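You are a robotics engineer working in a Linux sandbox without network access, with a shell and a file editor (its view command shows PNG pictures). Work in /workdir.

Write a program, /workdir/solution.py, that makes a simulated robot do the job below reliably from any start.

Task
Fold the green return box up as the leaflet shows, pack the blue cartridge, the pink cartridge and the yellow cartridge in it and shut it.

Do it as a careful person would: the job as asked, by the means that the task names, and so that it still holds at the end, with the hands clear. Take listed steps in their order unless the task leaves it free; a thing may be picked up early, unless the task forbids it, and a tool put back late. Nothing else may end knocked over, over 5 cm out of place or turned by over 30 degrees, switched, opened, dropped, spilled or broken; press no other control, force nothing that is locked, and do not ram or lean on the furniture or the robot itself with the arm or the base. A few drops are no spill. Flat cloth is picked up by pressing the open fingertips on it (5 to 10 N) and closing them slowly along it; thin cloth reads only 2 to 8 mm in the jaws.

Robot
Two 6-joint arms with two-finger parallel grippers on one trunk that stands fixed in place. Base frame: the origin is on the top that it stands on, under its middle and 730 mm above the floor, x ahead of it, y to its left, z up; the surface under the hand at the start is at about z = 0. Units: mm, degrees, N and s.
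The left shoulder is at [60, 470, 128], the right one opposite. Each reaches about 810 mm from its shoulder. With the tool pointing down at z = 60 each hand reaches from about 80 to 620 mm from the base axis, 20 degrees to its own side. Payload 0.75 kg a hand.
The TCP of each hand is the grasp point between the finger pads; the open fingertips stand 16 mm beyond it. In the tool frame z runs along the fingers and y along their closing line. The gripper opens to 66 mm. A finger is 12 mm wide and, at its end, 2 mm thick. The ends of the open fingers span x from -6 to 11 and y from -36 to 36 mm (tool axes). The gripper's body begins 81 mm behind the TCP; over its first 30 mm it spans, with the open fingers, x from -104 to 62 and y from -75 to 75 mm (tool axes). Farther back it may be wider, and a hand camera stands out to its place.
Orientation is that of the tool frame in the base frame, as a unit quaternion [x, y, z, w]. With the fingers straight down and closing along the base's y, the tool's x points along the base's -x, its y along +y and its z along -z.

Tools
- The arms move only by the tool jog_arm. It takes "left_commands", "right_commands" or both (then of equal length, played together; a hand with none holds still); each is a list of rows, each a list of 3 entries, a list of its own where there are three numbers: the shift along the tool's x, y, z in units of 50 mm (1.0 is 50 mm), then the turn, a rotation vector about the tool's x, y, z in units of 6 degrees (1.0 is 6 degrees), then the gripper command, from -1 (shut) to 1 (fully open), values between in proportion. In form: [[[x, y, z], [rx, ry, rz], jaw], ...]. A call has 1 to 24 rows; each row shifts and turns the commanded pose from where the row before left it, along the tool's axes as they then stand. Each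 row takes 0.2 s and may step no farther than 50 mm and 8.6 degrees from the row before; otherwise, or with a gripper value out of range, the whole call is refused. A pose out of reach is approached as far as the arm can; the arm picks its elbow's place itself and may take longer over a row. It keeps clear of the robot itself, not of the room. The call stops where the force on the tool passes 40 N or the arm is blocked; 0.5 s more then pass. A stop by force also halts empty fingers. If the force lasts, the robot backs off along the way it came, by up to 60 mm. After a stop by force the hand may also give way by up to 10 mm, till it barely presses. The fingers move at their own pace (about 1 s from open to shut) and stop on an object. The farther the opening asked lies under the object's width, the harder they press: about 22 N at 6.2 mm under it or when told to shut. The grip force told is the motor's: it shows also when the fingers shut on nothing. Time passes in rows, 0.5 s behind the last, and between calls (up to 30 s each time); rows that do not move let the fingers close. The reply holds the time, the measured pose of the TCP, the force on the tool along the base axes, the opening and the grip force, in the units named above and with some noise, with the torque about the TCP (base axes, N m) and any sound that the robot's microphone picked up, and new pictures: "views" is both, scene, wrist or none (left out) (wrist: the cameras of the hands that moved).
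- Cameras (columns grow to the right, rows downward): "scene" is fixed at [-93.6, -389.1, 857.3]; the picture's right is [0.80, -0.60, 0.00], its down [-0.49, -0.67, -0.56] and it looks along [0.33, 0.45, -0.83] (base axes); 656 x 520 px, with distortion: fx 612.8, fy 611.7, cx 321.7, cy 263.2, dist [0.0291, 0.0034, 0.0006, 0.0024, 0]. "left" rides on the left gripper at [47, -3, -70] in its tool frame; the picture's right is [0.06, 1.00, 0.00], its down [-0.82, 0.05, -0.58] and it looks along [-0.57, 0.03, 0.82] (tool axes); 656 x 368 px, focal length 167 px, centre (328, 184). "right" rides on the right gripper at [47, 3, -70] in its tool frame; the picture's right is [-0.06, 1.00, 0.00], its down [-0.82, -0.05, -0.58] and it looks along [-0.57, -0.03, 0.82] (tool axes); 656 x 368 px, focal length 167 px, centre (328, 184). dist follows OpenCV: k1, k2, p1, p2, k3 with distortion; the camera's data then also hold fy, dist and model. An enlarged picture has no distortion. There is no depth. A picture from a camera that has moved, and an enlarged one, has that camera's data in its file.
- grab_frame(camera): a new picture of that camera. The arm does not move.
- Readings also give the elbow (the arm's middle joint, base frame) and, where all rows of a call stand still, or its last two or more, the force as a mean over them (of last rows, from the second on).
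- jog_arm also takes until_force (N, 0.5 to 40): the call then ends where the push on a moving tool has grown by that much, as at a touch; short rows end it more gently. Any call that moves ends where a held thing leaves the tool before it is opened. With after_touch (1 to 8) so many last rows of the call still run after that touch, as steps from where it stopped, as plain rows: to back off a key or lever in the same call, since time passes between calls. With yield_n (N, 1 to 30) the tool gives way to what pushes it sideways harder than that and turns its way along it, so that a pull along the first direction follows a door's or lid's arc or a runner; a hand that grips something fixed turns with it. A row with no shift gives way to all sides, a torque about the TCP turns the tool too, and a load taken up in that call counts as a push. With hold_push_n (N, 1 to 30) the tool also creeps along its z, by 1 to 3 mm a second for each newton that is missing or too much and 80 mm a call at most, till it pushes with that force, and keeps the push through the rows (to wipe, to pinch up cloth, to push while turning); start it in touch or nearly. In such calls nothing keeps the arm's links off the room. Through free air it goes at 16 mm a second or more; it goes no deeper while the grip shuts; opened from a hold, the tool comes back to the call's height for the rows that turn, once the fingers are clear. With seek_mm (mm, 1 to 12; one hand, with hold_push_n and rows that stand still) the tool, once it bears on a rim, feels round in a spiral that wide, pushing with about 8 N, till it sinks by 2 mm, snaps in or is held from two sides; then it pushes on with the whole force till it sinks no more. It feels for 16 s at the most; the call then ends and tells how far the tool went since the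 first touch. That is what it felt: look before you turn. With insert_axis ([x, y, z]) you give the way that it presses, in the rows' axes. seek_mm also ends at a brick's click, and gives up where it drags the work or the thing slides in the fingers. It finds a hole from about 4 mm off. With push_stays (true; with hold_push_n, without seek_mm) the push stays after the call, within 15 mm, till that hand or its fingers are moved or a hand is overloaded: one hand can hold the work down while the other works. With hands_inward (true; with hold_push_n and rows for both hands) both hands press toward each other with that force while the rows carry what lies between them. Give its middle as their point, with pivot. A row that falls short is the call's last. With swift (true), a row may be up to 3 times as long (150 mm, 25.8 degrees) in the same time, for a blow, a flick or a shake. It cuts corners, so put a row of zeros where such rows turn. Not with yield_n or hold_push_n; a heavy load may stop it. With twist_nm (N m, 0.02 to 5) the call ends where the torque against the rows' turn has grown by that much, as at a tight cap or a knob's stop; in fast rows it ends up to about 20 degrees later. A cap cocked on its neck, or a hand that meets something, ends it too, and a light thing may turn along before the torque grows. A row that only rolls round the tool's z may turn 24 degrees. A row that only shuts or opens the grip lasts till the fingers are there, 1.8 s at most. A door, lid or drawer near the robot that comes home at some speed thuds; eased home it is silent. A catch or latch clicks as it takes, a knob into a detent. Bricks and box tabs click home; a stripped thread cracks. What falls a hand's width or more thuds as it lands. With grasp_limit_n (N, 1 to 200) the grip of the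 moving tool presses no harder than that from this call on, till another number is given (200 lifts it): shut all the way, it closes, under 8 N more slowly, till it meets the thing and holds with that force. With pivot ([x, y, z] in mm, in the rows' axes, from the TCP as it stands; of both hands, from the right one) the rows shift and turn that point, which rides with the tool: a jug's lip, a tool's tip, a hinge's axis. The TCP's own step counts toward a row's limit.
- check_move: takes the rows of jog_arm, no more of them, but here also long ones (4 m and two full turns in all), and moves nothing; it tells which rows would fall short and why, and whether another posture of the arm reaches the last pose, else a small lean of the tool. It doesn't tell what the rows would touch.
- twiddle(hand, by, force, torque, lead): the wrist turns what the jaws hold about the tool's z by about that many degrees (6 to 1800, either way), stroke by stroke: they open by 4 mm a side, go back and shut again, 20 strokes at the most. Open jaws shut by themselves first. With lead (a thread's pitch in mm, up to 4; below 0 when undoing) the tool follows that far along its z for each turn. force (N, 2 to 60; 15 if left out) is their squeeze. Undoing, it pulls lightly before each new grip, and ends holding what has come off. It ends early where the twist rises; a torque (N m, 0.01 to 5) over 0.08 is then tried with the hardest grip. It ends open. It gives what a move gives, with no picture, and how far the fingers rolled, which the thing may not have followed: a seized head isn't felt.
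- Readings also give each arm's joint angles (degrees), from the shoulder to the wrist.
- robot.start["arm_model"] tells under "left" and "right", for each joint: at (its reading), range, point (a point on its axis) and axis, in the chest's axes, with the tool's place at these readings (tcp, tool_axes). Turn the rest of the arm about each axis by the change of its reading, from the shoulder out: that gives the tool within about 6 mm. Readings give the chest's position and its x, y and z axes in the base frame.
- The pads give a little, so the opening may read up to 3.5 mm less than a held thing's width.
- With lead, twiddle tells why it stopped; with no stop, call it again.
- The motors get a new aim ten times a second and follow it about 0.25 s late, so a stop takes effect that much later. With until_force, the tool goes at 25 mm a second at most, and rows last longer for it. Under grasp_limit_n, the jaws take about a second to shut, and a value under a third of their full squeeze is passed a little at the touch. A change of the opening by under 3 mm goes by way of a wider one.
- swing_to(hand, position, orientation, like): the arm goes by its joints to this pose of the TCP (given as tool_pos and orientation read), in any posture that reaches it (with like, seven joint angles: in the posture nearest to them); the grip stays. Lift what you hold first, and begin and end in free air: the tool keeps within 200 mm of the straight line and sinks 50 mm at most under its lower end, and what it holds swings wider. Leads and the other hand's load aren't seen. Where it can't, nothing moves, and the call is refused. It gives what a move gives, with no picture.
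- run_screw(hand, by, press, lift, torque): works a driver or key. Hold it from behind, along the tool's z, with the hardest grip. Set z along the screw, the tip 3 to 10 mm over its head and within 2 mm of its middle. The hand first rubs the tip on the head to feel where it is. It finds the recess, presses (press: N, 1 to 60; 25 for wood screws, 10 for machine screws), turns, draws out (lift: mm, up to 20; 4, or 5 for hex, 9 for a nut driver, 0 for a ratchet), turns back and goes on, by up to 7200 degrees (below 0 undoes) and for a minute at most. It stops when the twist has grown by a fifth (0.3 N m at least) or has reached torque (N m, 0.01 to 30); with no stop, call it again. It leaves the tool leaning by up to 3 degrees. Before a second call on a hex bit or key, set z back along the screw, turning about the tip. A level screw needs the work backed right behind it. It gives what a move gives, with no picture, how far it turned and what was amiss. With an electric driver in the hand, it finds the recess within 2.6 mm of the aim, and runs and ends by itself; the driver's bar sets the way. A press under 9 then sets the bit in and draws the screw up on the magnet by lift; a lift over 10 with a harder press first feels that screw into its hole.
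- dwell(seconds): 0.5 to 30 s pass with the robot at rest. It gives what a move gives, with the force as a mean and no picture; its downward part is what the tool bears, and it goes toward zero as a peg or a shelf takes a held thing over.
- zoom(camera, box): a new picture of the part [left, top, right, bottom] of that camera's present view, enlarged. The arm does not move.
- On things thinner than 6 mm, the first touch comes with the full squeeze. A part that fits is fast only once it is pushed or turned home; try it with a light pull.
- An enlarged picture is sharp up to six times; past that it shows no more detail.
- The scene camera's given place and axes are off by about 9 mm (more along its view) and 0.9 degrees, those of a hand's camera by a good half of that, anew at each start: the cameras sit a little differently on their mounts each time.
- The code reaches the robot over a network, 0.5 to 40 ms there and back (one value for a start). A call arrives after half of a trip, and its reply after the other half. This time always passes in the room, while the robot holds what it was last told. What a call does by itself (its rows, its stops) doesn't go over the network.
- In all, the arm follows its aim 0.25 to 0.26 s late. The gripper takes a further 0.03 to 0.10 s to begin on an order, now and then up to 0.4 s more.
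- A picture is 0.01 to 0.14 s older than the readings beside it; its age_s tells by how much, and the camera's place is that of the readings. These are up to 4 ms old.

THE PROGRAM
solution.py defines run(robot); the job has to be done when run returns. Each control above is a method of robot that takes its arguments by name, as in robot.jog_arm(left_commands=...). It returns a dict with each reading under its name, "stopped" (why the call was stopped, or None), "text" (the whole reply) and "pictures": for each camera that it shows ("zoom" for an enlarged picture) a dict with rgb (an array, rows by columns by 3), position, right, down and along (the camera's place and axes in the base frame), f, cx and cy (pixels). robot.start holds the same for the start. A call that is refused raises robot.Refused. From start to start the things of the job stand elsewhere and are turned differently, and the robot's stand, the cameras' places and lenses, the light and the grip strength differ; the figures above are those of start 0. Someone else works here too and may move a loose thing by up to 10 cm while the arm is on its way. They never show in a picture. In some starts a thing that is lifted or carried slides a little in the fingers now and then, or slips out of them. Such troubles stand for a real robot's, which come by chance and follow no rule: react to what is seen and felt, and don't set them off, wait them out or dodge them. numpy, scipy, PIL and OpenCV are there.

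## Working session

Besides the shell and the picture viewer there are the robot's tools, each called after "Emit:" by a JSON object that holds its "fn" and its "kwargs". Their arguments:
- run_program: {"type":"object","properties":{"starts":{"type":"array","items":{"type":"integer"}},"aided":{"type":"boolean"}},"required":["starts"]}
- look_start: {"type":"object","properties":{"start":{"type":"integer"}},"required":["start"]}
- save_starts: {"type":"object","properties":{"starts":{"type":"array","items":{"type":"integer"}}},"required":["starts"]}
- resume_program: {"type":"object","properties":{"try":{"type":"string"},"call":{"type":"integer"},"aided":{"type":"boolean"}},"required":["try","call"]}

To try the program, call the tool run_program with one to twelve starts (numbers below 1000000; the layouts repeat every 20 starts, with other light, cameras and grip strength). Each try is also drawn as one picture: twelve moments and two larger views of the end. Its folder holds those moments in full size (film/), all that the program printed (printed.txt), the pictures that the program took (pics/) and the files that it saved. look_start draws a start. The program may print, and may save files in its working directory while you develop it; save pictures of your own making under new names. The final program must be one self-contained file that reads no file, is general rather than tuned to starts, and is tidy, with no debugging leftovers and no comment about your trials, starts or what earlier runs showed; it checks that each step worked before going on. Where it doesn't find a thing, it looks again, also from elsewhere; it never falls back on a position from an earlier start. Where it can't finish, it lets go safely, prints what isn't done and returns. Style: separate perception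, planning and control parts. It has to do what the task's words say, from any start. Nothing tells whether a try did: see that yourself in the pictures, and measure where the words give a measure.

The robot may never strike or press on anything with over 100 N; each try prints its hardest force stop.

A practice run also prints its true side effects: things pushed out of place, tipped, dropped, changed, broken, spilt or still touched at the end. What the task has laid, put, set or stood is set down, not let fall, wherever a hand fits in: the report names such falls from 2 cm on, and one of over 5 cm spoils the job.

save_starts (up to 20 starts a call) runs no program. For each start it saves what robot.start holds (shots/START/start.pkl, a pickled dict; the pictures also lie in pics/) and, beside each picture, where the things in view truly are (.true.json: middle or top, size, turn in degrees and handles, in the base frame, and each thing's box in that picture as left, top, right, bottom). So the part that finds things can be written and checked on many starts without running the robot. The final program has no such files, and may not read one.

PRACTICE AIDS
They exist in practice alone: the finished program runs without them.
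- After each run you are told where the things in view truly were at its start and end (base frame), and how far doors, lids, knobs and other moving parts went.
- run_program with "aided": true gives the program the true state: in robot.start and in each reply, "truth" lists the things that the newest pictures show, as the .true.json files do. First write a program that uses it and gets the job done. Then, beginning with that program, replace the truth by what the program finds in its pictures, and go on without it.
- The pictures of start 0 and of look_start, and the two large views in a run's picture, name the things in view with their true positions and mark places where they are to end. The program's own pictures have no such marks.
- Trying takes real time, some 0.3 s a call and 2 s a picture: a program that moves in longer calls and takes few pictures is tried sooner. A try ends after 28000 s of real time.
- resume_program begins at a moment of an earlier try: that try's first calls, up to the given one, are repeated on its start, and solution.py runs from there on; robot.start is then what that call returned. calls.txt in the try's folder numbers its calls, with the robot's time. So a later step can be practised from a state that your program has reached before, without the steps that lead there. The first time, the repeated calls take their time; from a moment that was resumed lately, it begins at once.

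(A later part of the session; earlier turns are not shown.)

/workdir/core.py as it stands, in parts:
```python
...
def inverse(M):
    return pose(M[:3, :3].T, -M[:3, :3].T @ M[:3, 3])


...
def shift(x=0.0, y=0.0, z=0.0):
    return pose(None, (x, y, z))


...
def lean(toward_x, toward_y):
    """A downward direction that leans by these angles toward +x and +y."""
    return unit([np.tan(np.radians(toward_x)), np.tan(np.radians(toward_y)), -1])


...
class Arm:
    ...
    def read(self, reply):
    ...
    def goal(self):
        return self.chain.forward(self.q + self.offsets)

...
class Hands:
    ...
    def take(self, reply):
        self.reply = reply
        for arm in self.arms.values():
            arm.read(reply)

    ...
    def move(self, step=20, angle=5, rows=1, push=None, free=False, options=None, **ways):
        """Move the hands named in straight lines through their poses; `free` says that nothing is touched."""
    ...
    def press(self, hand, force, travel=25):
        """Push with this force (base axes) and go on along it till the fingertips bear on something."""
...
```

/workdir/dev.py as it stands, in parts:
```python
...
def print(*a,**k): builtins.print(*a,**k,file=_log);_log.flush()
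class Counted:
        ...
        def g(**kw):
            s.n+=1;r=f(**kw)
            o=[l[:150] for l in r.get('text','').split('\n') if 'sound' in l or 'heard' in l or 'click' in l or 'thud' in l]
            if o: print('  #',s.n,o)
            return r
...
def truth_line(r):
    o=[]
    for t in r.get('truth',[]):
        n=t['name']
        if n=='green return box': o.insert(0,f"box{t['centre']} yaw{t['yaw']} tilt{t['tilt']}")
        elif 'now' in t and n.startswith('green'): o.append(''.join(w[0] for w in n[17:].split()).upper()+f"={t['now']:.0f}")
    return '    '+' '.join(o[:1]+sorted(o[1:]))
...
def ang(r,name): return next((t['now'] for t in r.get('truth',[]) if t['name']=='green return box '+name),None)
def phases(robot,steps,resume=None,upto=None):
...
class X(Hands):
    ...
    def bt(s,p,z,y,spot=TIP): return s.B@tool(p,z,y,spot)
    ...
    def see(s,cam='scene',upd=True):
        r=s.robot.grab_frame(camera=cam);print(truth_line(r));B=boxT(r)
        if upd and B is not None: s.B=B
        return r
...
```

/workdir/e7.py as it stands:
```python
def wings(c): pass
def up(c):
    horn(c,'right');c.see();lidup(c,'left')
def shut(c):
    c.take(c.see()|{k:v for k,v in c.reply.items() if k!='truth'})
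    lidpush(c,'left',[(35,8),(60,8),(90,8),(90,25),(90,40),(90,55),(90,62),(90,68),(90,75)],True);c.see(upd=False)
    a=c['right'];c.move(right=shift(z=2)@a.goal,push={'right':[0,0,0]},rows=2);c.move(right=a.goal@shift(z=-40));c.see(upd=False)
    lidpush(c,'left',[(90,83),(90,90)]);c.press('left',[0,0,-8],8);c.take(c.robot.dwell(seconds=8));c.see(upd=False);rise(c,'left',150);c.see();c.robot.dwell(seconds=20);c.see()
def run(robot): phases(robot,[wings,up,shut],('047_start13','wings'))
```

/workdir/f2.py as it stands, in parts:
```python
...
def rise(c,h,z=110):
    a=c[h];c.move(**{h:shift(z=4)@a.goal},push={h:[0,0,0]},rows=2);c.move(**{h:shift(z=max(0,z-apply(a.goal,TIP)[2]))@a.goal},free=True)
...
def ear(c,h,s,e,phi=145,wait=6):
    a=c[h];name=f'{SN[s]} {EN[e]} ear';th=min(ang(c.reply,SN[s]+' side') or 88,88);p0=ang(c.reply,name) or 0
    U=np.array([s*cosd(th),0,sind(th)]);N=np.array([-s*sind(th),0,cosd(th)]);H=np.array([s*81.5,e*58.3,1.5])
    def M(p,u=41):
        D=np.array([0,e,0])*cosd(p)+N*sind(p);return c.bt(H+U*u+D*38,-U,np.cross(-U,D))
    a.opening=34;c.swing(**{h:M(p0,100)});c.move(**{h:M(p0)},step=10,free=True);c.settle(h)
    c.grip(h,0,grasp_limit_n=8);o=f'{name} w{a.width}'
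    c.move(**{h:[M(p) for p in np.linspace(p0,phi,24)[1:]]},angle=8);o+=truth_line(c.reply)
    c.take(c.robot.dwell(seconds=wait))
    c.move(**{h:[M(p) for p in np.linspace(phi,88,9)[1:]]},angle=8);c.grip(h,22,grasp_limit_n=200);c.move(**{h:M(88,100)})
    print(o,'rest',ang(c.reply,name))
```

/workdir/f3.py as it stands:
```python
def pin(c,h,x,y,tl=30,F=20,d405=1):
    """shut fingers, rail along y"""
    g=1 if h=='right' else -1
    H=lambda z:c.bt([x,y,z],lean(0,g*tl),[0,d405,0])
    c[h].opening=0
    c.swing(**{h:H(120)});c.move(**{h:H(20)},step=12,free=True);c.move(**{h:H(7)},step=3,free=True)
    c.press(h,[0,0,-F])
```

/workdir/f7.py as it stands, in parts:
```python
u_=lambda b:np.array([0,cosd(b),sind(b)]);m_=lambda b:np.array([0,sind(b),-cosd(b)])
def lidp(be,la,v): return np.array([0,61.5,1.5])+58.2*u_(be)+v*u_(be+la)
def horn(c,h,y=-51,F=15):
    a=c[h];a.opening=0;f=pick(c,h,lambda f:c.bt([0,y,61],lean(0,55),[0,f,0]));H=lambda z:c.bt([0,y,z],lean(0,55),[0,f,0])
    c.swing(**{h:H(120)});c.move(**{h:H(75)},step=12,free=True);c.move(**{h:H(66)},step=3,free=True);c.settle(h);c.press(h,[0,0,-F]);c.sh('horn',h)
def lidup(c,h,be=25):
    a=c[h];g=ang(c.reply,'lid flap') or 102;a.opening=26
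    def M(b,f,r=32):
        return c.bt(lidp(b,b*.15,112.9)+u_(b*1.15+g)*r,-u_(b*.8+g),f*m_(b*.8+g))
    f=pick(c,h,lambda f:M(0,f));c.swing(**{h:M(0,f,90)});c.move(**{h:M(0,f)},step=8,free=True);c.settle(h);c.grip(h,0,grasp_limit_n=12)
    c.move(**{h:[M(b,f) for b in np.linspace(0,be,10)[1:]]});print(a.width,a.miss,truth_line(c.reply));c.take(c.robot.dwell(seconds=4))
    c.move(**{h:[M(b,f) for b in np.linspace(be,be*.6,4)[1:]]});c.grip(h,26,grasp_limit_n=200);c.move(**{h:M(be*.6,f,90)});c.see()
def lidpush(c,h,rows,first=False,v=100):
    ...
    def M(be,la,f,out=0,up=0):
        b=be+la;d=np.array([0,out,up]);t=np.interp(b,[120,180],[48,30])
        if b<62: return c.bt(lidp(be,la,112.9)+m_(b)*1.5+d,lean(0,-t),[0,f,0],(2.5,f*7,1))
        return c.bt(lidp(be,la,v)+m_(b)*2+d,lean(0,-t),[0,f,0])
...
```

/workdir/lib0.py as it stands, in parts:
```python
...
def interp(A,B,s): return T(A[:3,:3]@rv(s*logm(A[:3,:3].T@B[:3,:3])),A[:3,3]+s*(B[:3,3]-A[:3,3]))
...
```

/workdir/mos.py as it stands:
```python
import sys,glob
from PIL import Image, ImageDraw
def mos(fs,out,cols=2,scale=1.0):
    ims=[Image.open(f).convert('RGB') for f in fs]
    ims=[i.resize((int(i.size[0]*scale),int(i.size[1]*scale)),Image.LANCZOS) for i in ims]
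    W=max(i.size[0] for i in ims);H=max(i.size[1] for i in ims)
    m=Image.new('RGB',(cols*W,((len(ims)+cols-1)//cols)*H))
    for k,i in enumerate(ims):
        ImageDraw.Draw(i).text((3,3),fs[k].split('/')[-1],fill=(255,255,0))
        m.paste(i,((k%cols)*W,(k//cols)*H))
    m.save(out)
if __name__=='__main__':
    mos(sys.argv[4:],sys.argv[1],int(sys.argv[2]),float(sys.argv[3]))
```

Emit:
{"fn": "resume_program", "kwargs": {"try": "047_start13", "call": 426, "aided": true}}

```text
start 13: the program crashed; ended at 738 s after 23 calls; force stops 0; side effects: ink box roll is still touched; picture: runs/048_start13/film.png
truly, at the start (base frame, mm): green return box middle [295.0, 174.0, 2.0], turned -7.0 degrees; blue cartridge middle [189.0, -112.0, 8.0], turned 153.0 degrees; green return box inside top [295.0, 176.0, 3.0], turned -7.0 degrees; pink cartridge middle [448.0, -62.0, 8.0], turned 85.0 degrees; yellow cartridge middle [424.0, -152.0, 8.0], turned 16.0 degrees; green return box right side middle [404.0, 160.0, 2.0], turned to -0.0 degrees (shut 90.0, open 0.0); green return box right front ear middle [393.0, 73.0, 2.0], turned to -0.0 degrees (shut 90.0, open 0.0); green return box right back ear middle [415.0, 247.0, 2.0], turned to 0.0 degrees (shut 90.0, open 0.0); green return box front wall middle [283.0, 84.0, 2.0], turned to -0.0 degrees (shut 90.0, open 0.0); green return box back wall middle [306.0, 264.0, 2.0], turned to -0.0 degrees (shut 90.0, open 0.0); green return box wall top middle [279.0, 52.0, 2.0], turned to -0.0 degrees (shut 90.0, open 0.0); green return box inner wall middle [275.0, 20.0, 2.0], turned to -0.0 degrees (shut 90.0, open 0.0); green return box right lid wing middle [414.0, 340.0, 2.0], turned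 to 0.0 degrees (shut 90.0, open 0.0); green return box lid middle [316.0, 349.0, 2.0], turned to -0.0 degrees (shut 90.0, open 0.0); leaflet middle [598.0, 319.0, 133.0], turned -88.0 degrees; green return box left side middle [185.0, 187.0, 2.0], turned to -0.0 degrees (shut 90.0, open 0.0)
truly, at the end (base frame, mm): green return box middle [205.0, -50.0, 2.0], turned -2.0 degrees; blue cartridge middle [154.0, -188.0, 8.0], turned 174.0 degrees; green return box inside top [205.0, -48.0, 3.0], turned -2.0 degrees; pink cartridge middle [448.0, -62.0, 8.0], turned 85.0 degrees; yellow cartridge middle [424.0, -152.0, 8.0], turned 16.0 degrees; green return box wall top middle [203.0, -108.0, 60.0], turned to 88.6 degrees (shut 90.0, open 0.0); green return box front wall middle [203.0, -111.0, 31.0], turned to 90.0 degrees (shut 90.0, open 0.0); green return box inner wall middle [203.0, -104.0, 31.0], turned to 90.7 degrees (shut 90.0, open 0.0); green return box right front ear middle [255.0, -110.0, 31.0], turned to 89.6 degrees (shut 90.0, open 0.0); green return box left front ear middle [151.0, -106.0, 31.0], turned to 89.6 degrees (shut 90.0, open 0.0); green return box right side middle [287.0, -53.0, 31.0], turned to 89.3 degrees (shut 90.0, open 0.0); green return box left side middle [124.0, -46.0, 31.0], turned to 89.7 degrees (shut 90.0, open 0.0); green return box lid flap middle [214.0, 178.0, 33.0], turned to 98.7 degrees (shut 90.0, open 0.0); green return box lid middle [212.0, 126.0, 6.0], turned to 1.9 degrees (shut 90.0, open 0.0); green return box left lid wing middle [136.0, 131.0, 27.0], turned to 92.4 degrees (shut 90.0, open 0.0); green return box right lid wing middle [288.0, 125.0, 27.0], turned to 94.6 degrees (shut 90.0, open 0.0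)
truly, parts that move: green return box right side turns from 90 (shut) to 0 (open) degrees: -0 at the start, -0 to 89.5 on the way, 89.3 at the end; green return box right front ear turns from 90 (shut) to 0 (open) degrees: -0 at the start, -0 to 89.7 on the way, 89.6 at the end; green return box right back ear turns from 90 (shut) to 0 (open) degrees: 0 at the start, 0 to 84.8 on the way, 84.7 at the end; green return box front wall turns from 90 (shut) to 0 (open) degrees: -0 at the start, -0 to 90.1 on the way, 90 at the end; green return box back wall turns from 90 (shut) to 0 (open) degrees: -0 at the start, -0.1 to -0 on the way, -0.1 at the end; green return box wall top turns from 90 (shut) to 0 (open) degrees: -0 at the start, -0 to 88.6 on the way, 88.6 at the end; green return box inner wall turns from 90 (shut) to 0 (open) degrees: -0 at the start, -0 to 90.8 on the way, 90.7 at the end; green return box right lid wing turns from 90 (shut) to 0 (open) degrees: 0 at the start, -0.2 to 159.9 on the way, 94.6 at the end
Traceback (most recent call last):
  File "solution.py", line 631, in run
    def run(robot): phases(robot,[wings,up,shut],('047_start13','wings'))
                    ~~~~~~^^^^^^^^^^^^^^^^^^^^^^^^^^^^^^^^^^^^^^^^^^^^^^^
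  File "solution.py", line 397, in phases
    try: f(c)
         ~^^^
  File "solution.py", line 628, in shut
    lidpush(c,'left',[(35,8),(60,8),(90,8),(90,25),(90,40),(90,55),(90,62),(90,68),(90,75)],True);c.see(upd=False)
    ~~~~~~~^^^^^^^^^^^^^^^^^^^^^^^^^^^^^^^^^^^^^^^^^^^^^^^^^^^^^^^^^^^^^^^^^^^^^^^^^^^^^^^^^^^^^^
  File "solution.py", line 620, in lidpush
    g=ang(c.reply,'back wall'),ang(c.reply,'lid');c.f=f=pick(c,h,lambda f:M(*g,f));c.swing(**{h:M(*g,f,25,60)});c.move(**{h:M(*g,f,25)},free=True,step=8);c.g=g
                                                        ~~~~^^^^^^^^^^^^^^^^^^^^^^
  File "solution.py", line 431, in pick
    q=c[h].chain.posture(mk(f))
                         ~~^^^
  File "solution.py", line 620, in <lambda>
    g=ang(c.reply,'back wall'),ang(c.reply,'lid');c.f=f=pick(c,h,lambda f:M(*g,f));c.swing(**{h:M(*g,f,25,60)});c.move(**{h:M(*g,f,25)},free=True,step=8);c.g=g
                                                                          ~^^^^^^
  File "solution.py", line 616, in M
    b=be+la;d=np.array([0,out,up]);t=np.interp(b,[120,180],[48,30])
      ~~^~~
TypeError: unsupported operand type(s) for +: 'NoneType' and 'float'
```

```bash
cd /workdir; ./last; ./lg | sed 's/ IW=91//g; s/ WT=88//g; s/ RS=89//g'; cat $(./last)/printed.txt | tail -5
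```

```text
/workdir/runs/048_start13
horn r #435 tip [-0.2 -51.8 62.4] err [-0.2 -0.8 -0. ] F [-0.1 1.8 11.8] 0 | box[205, -49, 2] yaw-2 LF=102 LLW=92
2.4 [-0.1 -2.9 -0.1] box[205, -49, 2] yaw-2 L=15 LF=94 LLW=92 RLW=95 WT=89 | box[205, -50, 2] yaw-2 L=2 LF=99 LLW=92 RLW=95 WT=89
CK up 448 t 738 | box[205, -50, 2] yaw-2 L=2 LF=99 LLW=92 RLW=95 WT=89
                                                                          ~^^^^^^
  File "solution.py", line 616, in M
    b=be+la;d=np.array([0,out,up]);t=np.interp(b,[120,180],[48,30])
      ~~^~~
TypeError: unsupported operand type(s) for +: 'NoneType' and 'float'
```

```bash
cd /workdir && python - <<'E'
s=open('f7.py').read()
s=s.replace("c.move(**{h:[M(b,f) for b in np.linspace(0,be,10)[1:]]});print(a.width,a.miss,truth_line(c.reply));c.take(c.robot.dwell(seconds=4))",
"""for b in np.linspace(0,be,5)[1:]: c.move(**{h:M(b,f)},step=6);print(b,a.width,a.miss,end='');c.see('left',False)
    c.take(c.robot.dwell(seconds=4))""").replace("c.move(**{h:M(be*.6,f,90)});c.see()","c.move(**{h:M(be*.6,f,90)});c.take(c.see('left',False)|{k:v for k,v in c.reply.items() if k!='truth'})")
open('f7.py','w').write(s)
s=open('e7.py').read()
s=s.replace("lidup(c,'left')","lidup(c,'left',38)").replace("    c.take(c.see()|{k:v for k,v in c.reply.items() if k!='truth'})\n","")
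open('e7.py','w').write(s)
E
./mk f1.py f2.py f3.py f4.py f5.py f6.py f7.py e7.py
```

```text
(no output)
```

Emit:
{"fn": "resume_program", "kwargs": {"try": "047_start13", "call": 426, "aided": true}}

```text
start 13: the program ran to its end; ended at 808 s after 54 calls; force stops 0; side effects: none; picture: runs/049_start13/film.png
truly, at the start (base frame, mm): green return box middle [295.0, 174.0, 2.0], turned -7.0 degrees; blue cartridge middle [189.0, -112.0, 8.0], turned 153.0 degrees; green return box inside top [295.0, 176.0, 3.0], turned -7.0 degrees; pink cartridge middle [448.0, -62.0, 8.0], turned 85.0 degrees; yellow cartridge middle [424.0, -152.0, 8.0], turned 16.0 degrees; green return box right side middle [404.0, 160.0, 2.0], turned to -0.0 degrees (shut 90.0, open 0.0); green return box right front ear middle [393.0, 73.0, 2.0], turned to -0.0 degrees (shut 90.0, open 0.0); green return box right back ear middle [415.0, 247.0, 2.0], turned to 0.0 degrees (shut 90.0, open 0.0); green return box front wall middle [283.0, 84.0, 2.0], turned to -0.0 degrees (shut 90.0, open 0.0); green return box back wall middle [306.0, 264.0, 2.0], turned to -0.0 degrees (shut 90.0, open 0.0); green return box wall top middle [279.0, 52.0, 2.0], turned to -0.0 degrees (shut 90.0, open 0.0); green return box inner wall middle [275.0, 20.0, 2.0], turned to -0.0 degrees (shut 90.0, open 0.0); green return box right lid wing middle [414.0, 340.0, 2.0], turned to 0.0 degrees (shut 90.0, open 0.0); green return box lid middle [316.0, 349.0, 2.0], turned to -0.0 degrees (shut 90.0, open 0.0); leaflet middle [598.0, 319.0, 133.0], turned -88.0 degrees; green return box left side middle [185.0, 187.0, 2.0], turned to -0.0 degrees (shut 90.0, open 0.0)
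truly, at the end (base frame, mm): green return box middle [208.0, -54.0, 2.0], turned -4.0 degrees; blue cartridge middle [154.0, -188.0, 8.0], turned 174.0 degrees; green return box inside top [208.0, -52.0, 3.0], turned -4.0 degrees; pink cartridge middle [448.0, -62.0, 8.0], turned 85.0 degrees; yellow cartridge middle [424.0, -152.0, 8.0], turned 16.0 degrees; green return box wall top middle [204.0, -113.0, 59.0], turned to 91.9 degrees (shut 90.0, open 0.0); green return box front wall middle [204.0, -116.0, 31.0], turned to 89.5 degrees (shut 90.0, open 0.0); green return box inner wall middle [204.0, -109.0, 31.0], turned to 87.4 degrees (shut 90.0, open 0.0); green return box right side middle [289.0, -59.0, 31.0], turned to 89.5 degrees (shut 90.0, open 0.0); green return box left side middle [126.0, -49.0, 31.0], turned to 89.5 degrees (shut 90.0, open 0.0); green return box left back ear middle [159.0, 10.0, 31.0], turned to 83.7 degrees (shut 90.0, open 0.0); green return box right back ear middle [264.0, 3.0, 31.0], turned to 84.6 degrees (shut 90.0, open 0.0); green return box back wall middle [213.0, 36.0, 4.0], turned to 3.9 degrees (shut 90.0, open 0.0); green return box left lid wing middle [142.0, 120.0, 44.0], turned to 92.3 degrees (shut 90.0, open 0.0); green return box right lid wing middle [293.0, 111.0, 44.0], turned to 94.5 degrees (shut 90.0, open 0.0); green return box lid middle [218.0, 119.0, 23.0], turned to 14.2 degrees (shut 90.0, open 0.0)
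truly, parts that move: green return box right side turns from 90 (shut) to 0 (open) degrees: -0 at the start, -0 to 89.5 on the way, 89.5 at the end; green return box right front ear turns from 90 (shut) to 0 (open) degrees: -0 at the start, -0 to -0 on the way, -0 at the end; green return box right back ear turns from 90 (shut) to 0 (open) degrees: 0 at the start, 0 to 84.7 on the way, 84.6 at the end; green return box front wall turns from 90 (shut) to 0 (open) degrees: -0 at the start, -0 to 90.5 on the way, 89.5 at the end; green return box back wall turns from 90 (shut) to 0 (open) degrees: -0 at the start, -0.8 to 18 on the way, 3.9 at the end; green return box wall top turns from 90 (shut) to 0 (open) degrees: -0 at the start, -0 to 91.9 on the way, 91.9 at the end; green return box inner wall turns from 90 (shut) to 0 (open) degrees: -0 at the start, -0 to 90.8 on the way, 87.4 at the end; green return box right lid wing turns from 90 (shut) to 0 (open) degrees: 0 at the start, 0 to 94.6 on the way, 94.5 at the end
```

```bash
cd /workdir; ./last; ./lg | sed 's/ IW=91//g; s/ WT=8[89]//g; s/ RS=89//g'; cat $(./last)/printed.txt | tail -5; ls $(./last)/pics | grep png
```

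```text
/workdir/runs/049_start13
horn r #434 tip [-0. -51.4 62.5] err [-0. -0.4 -0. ] F [-2.2 -3.2 14.9] 0 | box[206, -49, 2] yaw-2 LF=102 LLW=92
9.5 2.3 [0.4 -1.2 0.7] box[206, -49, 2] yaw-2 BW=6 L=6 LF=100 LLW=92 RLW=95
19 2.3 [0.2 -2.3 -0.6] box[206, -49, 2] yaw-2 BW=13 L=11 LF=96 LLW=92 RLW=95
28.5 2.6 [0.2 -2.1 0.1] box[206, -49, 2] yaw-2 BW=16 L=22 LF=90 LLW=92 RLW=95
38 2.1 [0.4 1.3 -1.1] box[206, -49, 2] yaw-2 BW=17 L=37 LF=80 LLW=92 RLW=95 | box[206, -49, 2] yaw-2 BW=3 L=17 LF=91 LLW=92 RLW=95
CK up 454 t 741.8
(35, 8) [-0.1 -1.7 0.4] box[208, -54, 2] yaw-4 BW=18 L=36 LF=91 LLW=92 RLW=95 WT=92
(60, 8) [0.5 -0.4 -0.5] box[208, -54, 2] yaw-4 BW=4 L=14 LF=93 LLW=92 RLW=95 WT=92
(90, 8) [1.5 0.6 -1. ] box[208, -54, 2] yaw-4 BW=4 L=14 LF=93 LLW=92 RLW=94 WT=92
(90, 25) [0.9 0.4 -0.4] box[208, -54, 2] yaw-4 BW=4 L=14 LF=93 LLW=92 RLW=94 WT=92
(90, 40) [1.7 1.1 -0.5] box[208, -54, 2] yaw-4 BW=4 L=14 LF=93 LLW=92 RLW=94 WT=92
(90, 55) [2.4 0.8 -0.1] box[208, -54, 2] yaw-4 BW=4 L=14 LF=93 LLW=92 RLW=94 WT=92
(90, 62) [2.2 0.9 -1. ] box[208, -54, 2] yaw-4 BW=4 L=14 LF=93 LLW=92 RLW=94 WT=92
(90, 68) [2.5 0.5 -1.1] box[208, -54, 2] yaw-4 BW=4 L=14 LF=93 LLW=92 RLW=94 WT=92
(90, 75) [1.5 1. -0.8] box[208, -54, 2] yaw-4 BW=4 L=14 LF=93 LLW=92 RLW=94 WT=92 | box[208, -54, 2] yaw-4 BW=4 L=14 LF=93 LLW=92 RLW=94 WT=92 | box[208, -54, 2] yaw-4 BW=4 IW=87 L=14 LLW=92 RLW=94 WT=92
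(90, 83) [1.7 1.6 -1.6] box[208, -54, 2] yaw-4 BW=4 IW=87 L=14 LLW=92 RLW=94 WT=92
(90, 90) [1.4 0.9 -1.9] box[208, -54, 2] yaw-4 BW=4 IW=87 L=14 LLW=92 RLW=94 WT=92 | box[208, -54, 2] yaw-4 BW=4 IW=87 L=14 LLW=92 RLW=94 WT=92 | box[208, -54, 2] yaw-4 BW=4 IW=87 L=14 LLW=92 RLW=94 WT=92 | box[208, -54, 2] yaw-4 BW=4 IW=87 L=14 LLW=92 RLW=94 WT=92
CK shut 480 t 787.2
488_scene.png
497_scene.png
505_left.png
507_left.png
509_left.png
511_left.png
516_left.png
529_scene.png
532_scene.png
538_scene.png
541_scene.png
543_scene.png
```

```bash
cd /workdir
sed -i 's/def M(p,u=41)/def M(p,u=44)/; s/H+U\*u+D\*38/H+U*u+D*40/; s/np.linspace(phi,88,9)/np.linspace(phi,92,9)/; s/M(88,100)/M(92,100)/' f2.py
python - <<'E'
s=open('/workdir/e7.py').read()
s=s.replace("def up(c):\n    horn(c,'right');c.see();lidup(c,'left',38)","""def ears(c):
    horn(c,'right');c.see()
    for s in(1,-1):
        c.take(c.see()|{k:v for k,v in c.reply.items() if k!='truth'});ear(c,'left',s,1,158)
def up(c):
    lidup(c,'left',30)""").replace('[wings,up,shut]','[wings,ears,up,shut]')
open('/workdir/e7.py','w').write(s)
s=open('/workdir/f2.py').read()
s=s.replace("p0=ang(c.reply,name) or 0","p0=ang(c.reply,name) or (84 if phi==158 else -15)")
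open('/workdir/f2.py','w').write(s)
E
./mk f1.py f2.py f3.py f4.py f5.py f6.py f7.py e7.py
```

```text
(no output)
```

Emit:
{"fn": "resume_program", "kwargs": {"try": "047_start13", "call": 426, "aided": true}}

```text
start 13: the program ran to its end; ended at 872 s after 83 calls; force stops 1, the hardest at 40 N; side effects: ink box flap is still touched; picture: runs/050_start13/film.png
truly, at the start (base frame, mm): green return box middle [295.0, 174.0, 2.0], turned -7.0 degrees; blue cartridge middle [189.0, -112.0, 8.0], turned 153.0 degrees; green return box inside top [295.0, 176.0, 3.0], turned -7.0 degrees; pink cartridge middle [448.0, -62.0, 8.0], turned 85.0 degrees; yellow cartridge middle [424.0, -152.0, 8.0], turned 16.0 degrees; green return box right side middle [404.0, 160.0, 2.0], turned to -0.0 degrees (shut 90.0, open 0.0); green return box right front ear middle [393.0, 73.0, 2.0], turned to -0.0 degrees (shut 90.0, open 0.0); green return box right back ear middle [415.0, 247.0, 2.0], turned to 0.0 degrees (shut 90.0, open 0.0); green return box front wall middle [283.0, 84.0, 2.0], turned to -0.0 degrees (shut 90.0, open 0.0); green return box back wall middle [306.0, 264.0, 2.0], turned to -0.0 degrees (shut 90.0, open 0.0); green return box wall top middle [279.0, 52.0, 2.0], turned to -0.0 degrees (shut 90.0, open 0.0); green return box inner wall middle [275.0, 20.0, 2.0], turned to -0.0 degrees (shut 90.0, open 0.0); green return box right lid wing middle [414.0, 340.0, 2.0], turned to 0.0 degrees (shut 90.0, open 0.0); green return box lid middle [316.0, 349.0, 2.0], turned to -0.0 degrees (shut 90.0, open 0.0); leaflet middle [598.0, 319.0, 133.0], turned -88.0 degrees; green return box left side middle [185.0, 187.0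, 2.0], turned to -0.0 degrees (shut 90.0, open 0.0)
truly, at the end (base frame, mm): green return box middle [207.0, -59.0, 2.0], turned -1.0 degrees; blue cartridge middle [154.0, -188.0, 8.0], turned 174.0 degrees; green return box inside top [207.0, -58.0, 3.0], turned -1.0 degrees; pink cartridge middle [448.0, -62.0, 8.0], turned 85.0 degrees; yellow cartridge middle [424.0, -152.0, 8.0], turned 16.0 degrees; green return box lid flap middle [206.0, -81.0, 157.0], turned to 7.7 degrees (shut 90.0, open 0.0); green return box wall top middle [205.0, -118.0, 59.0], turned to 93.6 degrees (shut 90.0, open 0.0); green return box front wall middle [205.0, -121.0, 31.0], turned to 89.5 degrees (shut 90.0, open 0.0); green return box inner wall middle [205.0, -114.0, 30.0], turned to 85.7 degrees (shut 90.0, open 0.0); green return box lid middle [208.0, -24.0, 100.0], turned to 54.3 degrees (shut 90.0, open 0.0); green return box right lid wing middle [283.0, -44.0, 88.0], turned to 93.9 degrees (shut 90.0, open 0.0); green return box left lid wing middle [131.0, -40.0, 88.0], turned to 91.7 degrees (shut 90.0, open 0.0); green return box right side middle [288.0, -61.0, 31.0], turned to 89.7 degrees (shut 90.0, open 0.0); green return box left side middle [125.0, -57.0, 31.0], turned to 89.8 degrees (shut 90.0, open 0.0); green return box right back ear middle [261.0, -2.0, 31.0], turned to 88.9 degrees (shut 90.0, open 0.0); green return box back wall middle [209.0, 8.0, 30.0], turned to 78.3 degrees (shut 90.0, open 0.0)
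truly, parts that move: green return box right side turns from 90 (shut) to 0 (open) degrees: -0 at the start, -0 to 89.9 on the way, 89.7 at the end; green return box right front ear turns from 90 (shut) to 0 (open) degrees: -0 at the start, -0 to -0 on the way, -0 at the end; green return box right back ear turns from 90 (shut) to 0 (open) degrees: 0 at the start, 0 to 159.8 on the way, 88.9 at the end; green return box front wall turns from 90 (shut) to 0 (open) degrees: -0 at the start, -0 to 90.6 on the way, 89.5 at the end; green return box back wall turns from 90 (shut) to 0 (open) degrees: -0 at the start, -0.4 to 91.1 on the way, 78.3 at the end; green return box wall top turns from 90 (shut) to 0 (open) degrees: -0 at the start, -0 to 94.3 on the way, 93.6 at the end; green return box inner wall turns from 90 (shut) to 0 (open) degrees: -0 at the start, -0 to 90.8 on the way, 85.7 at the end; green return box right lid wing turns from 90 (shut) to 0 (open) degrees: 0 at the start, 0 to 94.6 on the way, 93.9 at the end
```

```bash
cd /workdir; ./last; ./lg | sed 's/ IW=91//g; s/ WT=8[89]//g; s/ RS=89//g'; cat $(./last)/printed.txt | tail -5; ls $(./last)/pics | grep png
```

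```text
/workdir/runs/050_start13
horn r #433 tip [-0.1 -51.4 62.5] err [-0.1 -0.4 -0. ] F [-1.1 -3.5 14.2] 0 | box[205, -49, 2] yaw-2 LF=102 LLW=92 | box[205, -49, 2] yaw-2 LF=102 LLW=92
right back ear w2.5 box[206, -49, 2] yaw-2 LLW=92 RBE=159 RLW=95 rest 93.6 | box[206, -49, 2] yaw-2 LLW=92 RBE=94 RLW=95
left back ear w2.2 box[206, -49, 2] yaw-2 LBE=157 LLW=92 RBE=94 RLW=95 rest 92.7
CK ears 460 t 774.8
7.5 2.1 [0.3 -1.5 -0.4] box[206, -49, 2] yaw-2 BW=5 L=4 LBE=93 LF=100 LLW=92 LS=89 RBE=94 RLW=94
15 2.1 [0.2 -2.7 0.1] box[206, -49, 2] yaw-2 BW=10 L=9 LBE=93 LF=97 LLW=92 LS=89 RBE=94 RLW=94
22.5 2.2 [-0.3 -2.8 -1.6] box[206, -49, 2] yaw-2 BW=16 L=13 LBE=93 LF=93 LLW=92 LS=89 RBE=94 RLW=94
30 2.3 [-0.6 -2.1 -1.4] box[206, -50, 2] yaw-2 BW=19 L=21 LBE=93 LF=89 LLW=92 LS=89 RBE=94 RLW=94 | box[206, -50, 2] yaw-2 BW=4 L=7 LBE=93 LF=94 LLW=92 LS=89 RBE=94 RLW=94
CK up 481 t 803.1
(35, 8) [-2.5 -0.2 1.2] box[207, -52, 2] yaw-4 BW=26 L=26 LBE=93 LF=94 LLW=92 LS=89 RBE=94 RLW=94 WT=91
(60, 8) [-1.3 -2.6 1.5] box[207, -52, 2] yaw-4 BW=46 L=26 LBE=93 LF=94 LLW=92 LS=89 RBE=94 RLW=94 WT=91
(90, 8) [-1.1 -1.4 0.5] box[207, -52, 2] yaw-4 BW=78 L=25 LBE=93 LF=94 LLW=92 LS=89 RBE=94 RLW=94 WT=91
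(90, 25) [-0.9 0.5 -1.2] box[207, -52, 2] yaw-4 BW=90 L=24 LBE=93 LF=94 LLW=92 LS=89 RBE=94 RLW=94 WT=91
(90, 40) [-1. 0.7 -0.5] box[207, -52, 2] yaw-4 BW=90 L=39 LBE=93 LF=94 LLW=92 LS=89 RBE=94 RLW=94 WT=91
(90, 55) [-0.6 0.4 -1.1] box[207, -52, 2] yaw-4 BW=90 L=54 LBE=93 LF=94 LLW=92 LS=89 RBE=94 RLW=94 WT=91
(90, 62) [-1. -2. -7.1] box[208, -52, 2] yaw-4 tilt1 BW=91 L=57 LBE=93 LF=94 LLW=92 RBE=94 RLW=94 WT=93
(90, 68) [-1.1 -0.7 -18.2] box[208, -52, 5] yaw-4 tilt3 BW=91 FW=91 L=57 LBE=105 LF=96 LLW=92 RBE=105 RLW=94 WT=94
 CUT stopped in row 6 (left hand): the force on the tool passed its limit at 40 N (the readings are from after the stop); the commanded pose is now the measured one []
(90, 75) [0. 0. 0.] box[209, -52, 8] yaw-4 tilt6 BW=91 L=56 LBE=110 LF=97 LLW=92 RBE=110 RLW=94 WT=94 | box[209, -52, 8] yaw-4 tilt6 BW=91 L=56 LBE=110 LF=97 LLW=92 RBE=110 RLW=94 WT=94 | box[211, -74, 2] yaw-3 BW=90 L=48 LBE=94 LF=72 LLW=92 RBE=95 RLW=94 WT=94
(90, 83) [-6.1 1.8 -15.8] box[214, -55, 2] yaw-4 BW=87 L=79 LBE=89 LF=-2 LLW=92 RBE=89 RLW=94 WT=94
(90, 90) [-5. 5.3 -17.4] box[213, -55, 2] yaw-4 BW=89 L=83 LBE=90 LF=-24 LLW=92 RBE=90 RLW=94 WT=94 | box[210, -47, 2] yaw-4 BW=87 L=86 LBE=90 LF=-25 LLW=92 RBE=90 RLW=94 WT=94 | box[207, -59, 2] yaw-1 BW=80 IW=86 L=55 LF=2 LLW=92 RBE=89 RLW=94 WT=94 | box[207, -59, 2] yaw-1 BW=78 IW=86 L=54 LF=8 LL
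CK shut 509 t 851.7
488_scene.png
496_scene.png
497_scene.png
510_scene.png
533_left.png
535_left.png
537_left.png
539_left.png
544_left.png
557_scene.png
560_scene.png
568_scene.png
571_scene.png
573_scene.png
```

```bash
cd /workdir && python mos.py v/a.png 2 1.0 runs/050_start13/pics/557_scene.png runs/050_start13/pics/560_scene.png runs/050_start13/pics/544_left.png runs/050_start13/pics/573_scene.png
```

```text
(no output)
```

View /workdir/v/a.png

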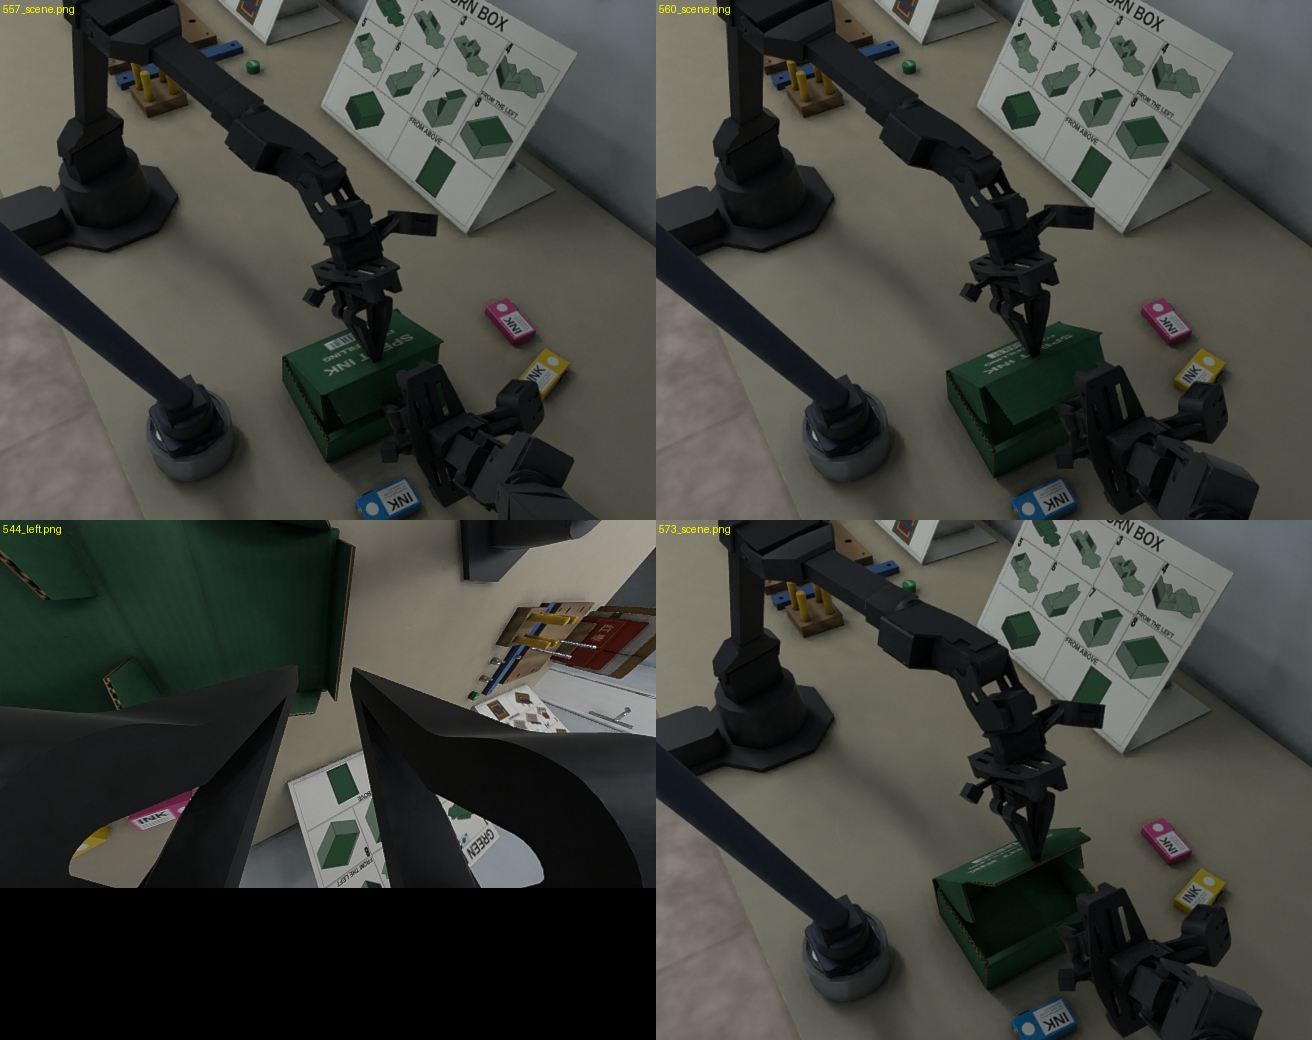

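```bash
cd /workdir
cat >> f7.py <<'E'
def tuck(c,ty=-46):
    a=c['right'];f=1 if (inverse(c.B)@a.goal)[1,1]>0 else -1;g=ang(c.reply,'lid flap')
    def C(la,ph=None,out=0):
        P=lidp(90,la,112.9);b=90+la+ph if ph else 270-np.degrees(np.arcsin((P[1]-ty)/49))
        return c.bt(P+u_(b)*37+m_(b)*(1.5+out),lean(0,55),[0,f,0]),b-90-la
    Lp=lambda la:c.bt(lidp(90,la,100)+m_(90+la)*2,lean(0,-np.interp(90+la,[120,180],[48,30])),[0,c.f,0])
    l0=c.g[1];c.move(right=shift(z=2)@a.goal,push={'right':[0,0,0]},rows=2);c.move(right=[a.goal@shift(z=-45),C(l0,g,30)[0],C(l0,g,8)[0]]);c.see(upd=False)
    c.move(right=[C(l0,p)[0] for p in np.linspace(g,C(l0)[1],5)],step=5);print(a.miss,truth_line(c.reply))
    for l1 in(52,60,68):
        ls=np.linspace(l0,l1,4)[1:];c.move(right=[C(l)[0] for l in ls],left=[Lp(l) for l in ls],step=5);l0=l1;print(l1,a.miss,c['left'].miss,truth_line(c.reply))
    c.see(upd=False);c.move(right=a.goal@shift(z=-40));c.g=(90,68)
E
cat > e7.py <<'E'
def up(c): pass
def half(c):
    c.take(c.see('left',False)|{k:v for k,v in c.reply.items() if k!='truth'})
    lidpush(c,'left',[(35,12),(60,15),(90,18),(90,42)],True);c.see()
def shut(c):
    tuck(c);c.see(upd=False)
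    lidpush(c,'left',[(90,76),(90,83),(90,90)]);c.press('left',[0,0,-8],8);print(truth_line(c.reply));c.take(c.robot.dwell(seconds=8));c.see(upd=False);rise(c,'left',150);c.see();c.robot.dwell(seconds=20);c.see()
def run(robot): phases(robot,[up,half,shut],('050_start13','up'))
E
./mk f1.py f2.py f3.py f4.py f5.py f6.py f7.py e7.py
```

```text
(no output)
```

Emit:
{"fn": "resume_program", "kwargs": {"try": "050_start13", "call": 481, "aided": true}}

```text
start 13: the program crashed; ended at 803 s after 1 calls; force stops 0; side effects: ink box roll is still touched; picture: runs/051_start13/film.png
truly, at the start (base frame, mm): green return box middle [295.0, 174.0, 2.0], turned -7.0 degrees; blue cartridge middle [189.0, -112.0, 8.0], turned 153.0 degrees; green return box inside top [295.0, 176.0, 3.0], turned -7.0 degrees; pink cartridge middle [448.0, -62.0, 8.0], turned 85.0 degrees; yellow cartridge middle [424.0, -152.0, 8.0], turned 16.0 degrees; green return box right side middle [404.0, 160.0, 2.0], turned to -0.0 degrees (shut 90.0, open 0.0); green return box right front ear middle [393.0, 73.0, 2.0], turned to -0.0 degrees (shut 90.0, open 0.0); green return box right back ear middle [415.0, 247.0, 2.0], turned to 0.0 degrees (shut 90.0, open 0.0); green return box front wall middle [283.0, 84.0, 2.0], turned to -0.0 degrees (shut 90.0, open 0.0); green return box back wall middle [306.0, 264.0, 2.0], turned to -0.0 degrees (shut 90.0, open 0.0); green return box wall top middle [279.0, 52.0, 2.0], turned to -0.0 degrees (shut 90.0, open 0.0); green return box inner wall middle [275.0, 20.0, 2.0], turned to -0.0 degrees (shut 90.0, open 0.0); green return box right lid wing middle [414.0, 340.0, 2.0], turned to 0.0 degrees (shut 90.0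, open 0.0); green return box lid middle [316.0, 349.0, 2.0], turned to -0.0 degrees (shut 90.0, open 0.0); leaflet middle [598.0, 319.0, 133.0], turned -88.0 degrees; green return box left side middle [185.0, 187.0, 2.0], turned to -0.0 degrees (shut 90.0, open 0.0)
truly, at the end (base frame, mm): green return box middle [206.0, -50.0, 2.0], turned -2.0 degrees; blue cartridge middle [154.0, -188.0, 8.0], turned 174.0 degrees; green return box inside top [206.0, -48.0, 3.0], turned -2.0 degrees; pink cartridge middle [448.0, -62.0, 8.0], turned 85.0 degrees; yellow cartridge middle [424.0, -152.0, 8.0], turned 16.0 degrees; green return box wall top middle [204.0, -107.0, 60.0], turned to 89.1 degrees (shut 90.0, open 0.0); green return box front wall middle [203.0, -111.0, 31.0], turned to 90.4 degrees (shut 90.0, open 0.0); green return box right side middle [287.0, -53.0, 31.0], turned to 89.7 degrees (shut 90.0, open 0.0); green return box left side middle [124.0, -46.0, 31.0], turned to 89.2 degrees (shut 90.0, open 0.0); green return box lid flap middle [215.0, 174.0, 51.0], turned to 94.1 degrees (shut 90.0, open 0.0); green return box lid middle [213.0, 125.0, 17.0], turned to 7.2 degrees (shut 90.0, open 0.0); green return box right lid wing middle [288.0, 121.0, 38.0], turned to 94.5 degrees (shut 90.0, open 0.0); green return box left lid wing middle [137.0, 127.0, 38.0], turned to 92.3 degrees (shut 90.0, open 0.0); green return box right back ear middle [260.0, 5.0, 31.0], turned to 93.5 degrees (shut 90.0, open 0.0); green return box left back ear middle [156.0, 9.0, 31.0], turned to 92.6 degrees (shut 90.0, open 0.0); green return box back wall middle [210.0, 41.0, 4.0], turned to 4.1 degrees (shut 90.0, open 0.0)
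truly, parts that move: green return box right side turns from 90 (shut) to 0 (open) degrees: -0 at the start, -0 to 89.9 on the way, 89.7 at the end; green return box right front ear turns from 90 (shut) to 0 (open) degrees: -0 at the start, -0 to -0 on the way, -0 at the end; green return box right back ear turns from 90 (shut) to 0 (open) degrees: 0 at the start, 0 to 159.8 on the way, 93.5 at the end; green return box front wall turns from 90 (shut) to 0 (open) degrees: -0 at the start, -0 to 90.5 on the way, 90.4 at the end; green return box back wall turns from 90 (shut) to 0 (open) degrees: -0 at the start, -0.4 to 4.1 on the way, 4.1 at the end; green return box wall top turns from 90 (shut) to 0 (open) degrees: -0 at the start, -0 to 89.1 on the way, 89.1 at the end; green return box inner wall turns from 90 (shut) to 0 (open) degrees: -0 at the start, -0 to 90.8 on the way, 90.2 at the end; green return box right lid wing turns from 90 (shut) to 0 (open) degrees: 0 at the start, 0 to 94.6 on the way, 94.5 at the end
Traceback (most recent call last):
  File "solution.py", line 642, in run
    def run(robot): phases(robot,[up,half,shut],('050_start13','up'))
                    ~~~~~~^^^^^^^^^^^^^^^^^^^^^^^^^^^^^^^^^^^^^^^^^^^
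  File "solution.py", line 397, in phases
    try: f(c)
         ~^^^
  File "solution.py", line 638, in half
    lidpush(c,'left',[(35,12),(60,15),(90,18),(90,42)],True);c.see()
    ~~~~~~~^^^^^^^^^^^^^^^^^^^^^^^^^^^^^^^^^^^^^^^^^^^^^^^^^
  File "solution.py", line 621, in lidpush
    g=ang(c.reply,'back wall'),ang(c.reply,'lid');c.f=f=pick(c,h,lambda f:M(*g,f));c.swing(**{h:M(*g,f,25,60)});c.move(**{h:M(*g,f,25)},free=True,step=8);c.g=g
                                                        ~~~~^^^^^^^^^^^^^^^^^^^^^^
  File "solution.py", line 431, in pick
    q=c[h].chain.posture(mk(f))
                         ~~^^^
  File "solution.py", line 621, in <lambda>
    g=ang(c.reply,'back wall'),ang(c.reply,'lid');c.f=f=pick(c,h,lambda f:M(*g,f));c.swing(**{h:M(*g,f,25,60)});c.move(**{h:M(*g,f,25)},free=True,step=8);c.g=g
                                                                          ~^^^^^^
  File "solution.py", line 617, in M
    b=be+la;d=np.array([0,out,up]);t=np.interp(b,[120,180],[48,30])
      ~~^~~
TypeError: unsupported operand type(s) for +: 'NoneType' and 'float'
```

```bash
cd /workdir; ./last; ./lg | sed 's/ IW=91//g; s/ WT=8[89]//g; s/ [LR]S=89//g'; cat $(./last)/printed.txt | tail -5; ls $(./last)/pics | grep png
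```

```text
/workdir/runs/051_start13
 box[206, -50, 2] yaw-2 L=7 LBE=93 LF=94 LLW=92 RBE=94 RLW=94
                                                                          ~^^^^^^
  File "solution.py", line 617, in M
    b=be+la;d=np.array([0,out,up]);t=np.interp(b,[120,180],[48,30])
      ~~^~~
TypeError: unsupported operand type(s) for +: 'NoneType' and 'float'
546_left.png
547_left.png
```

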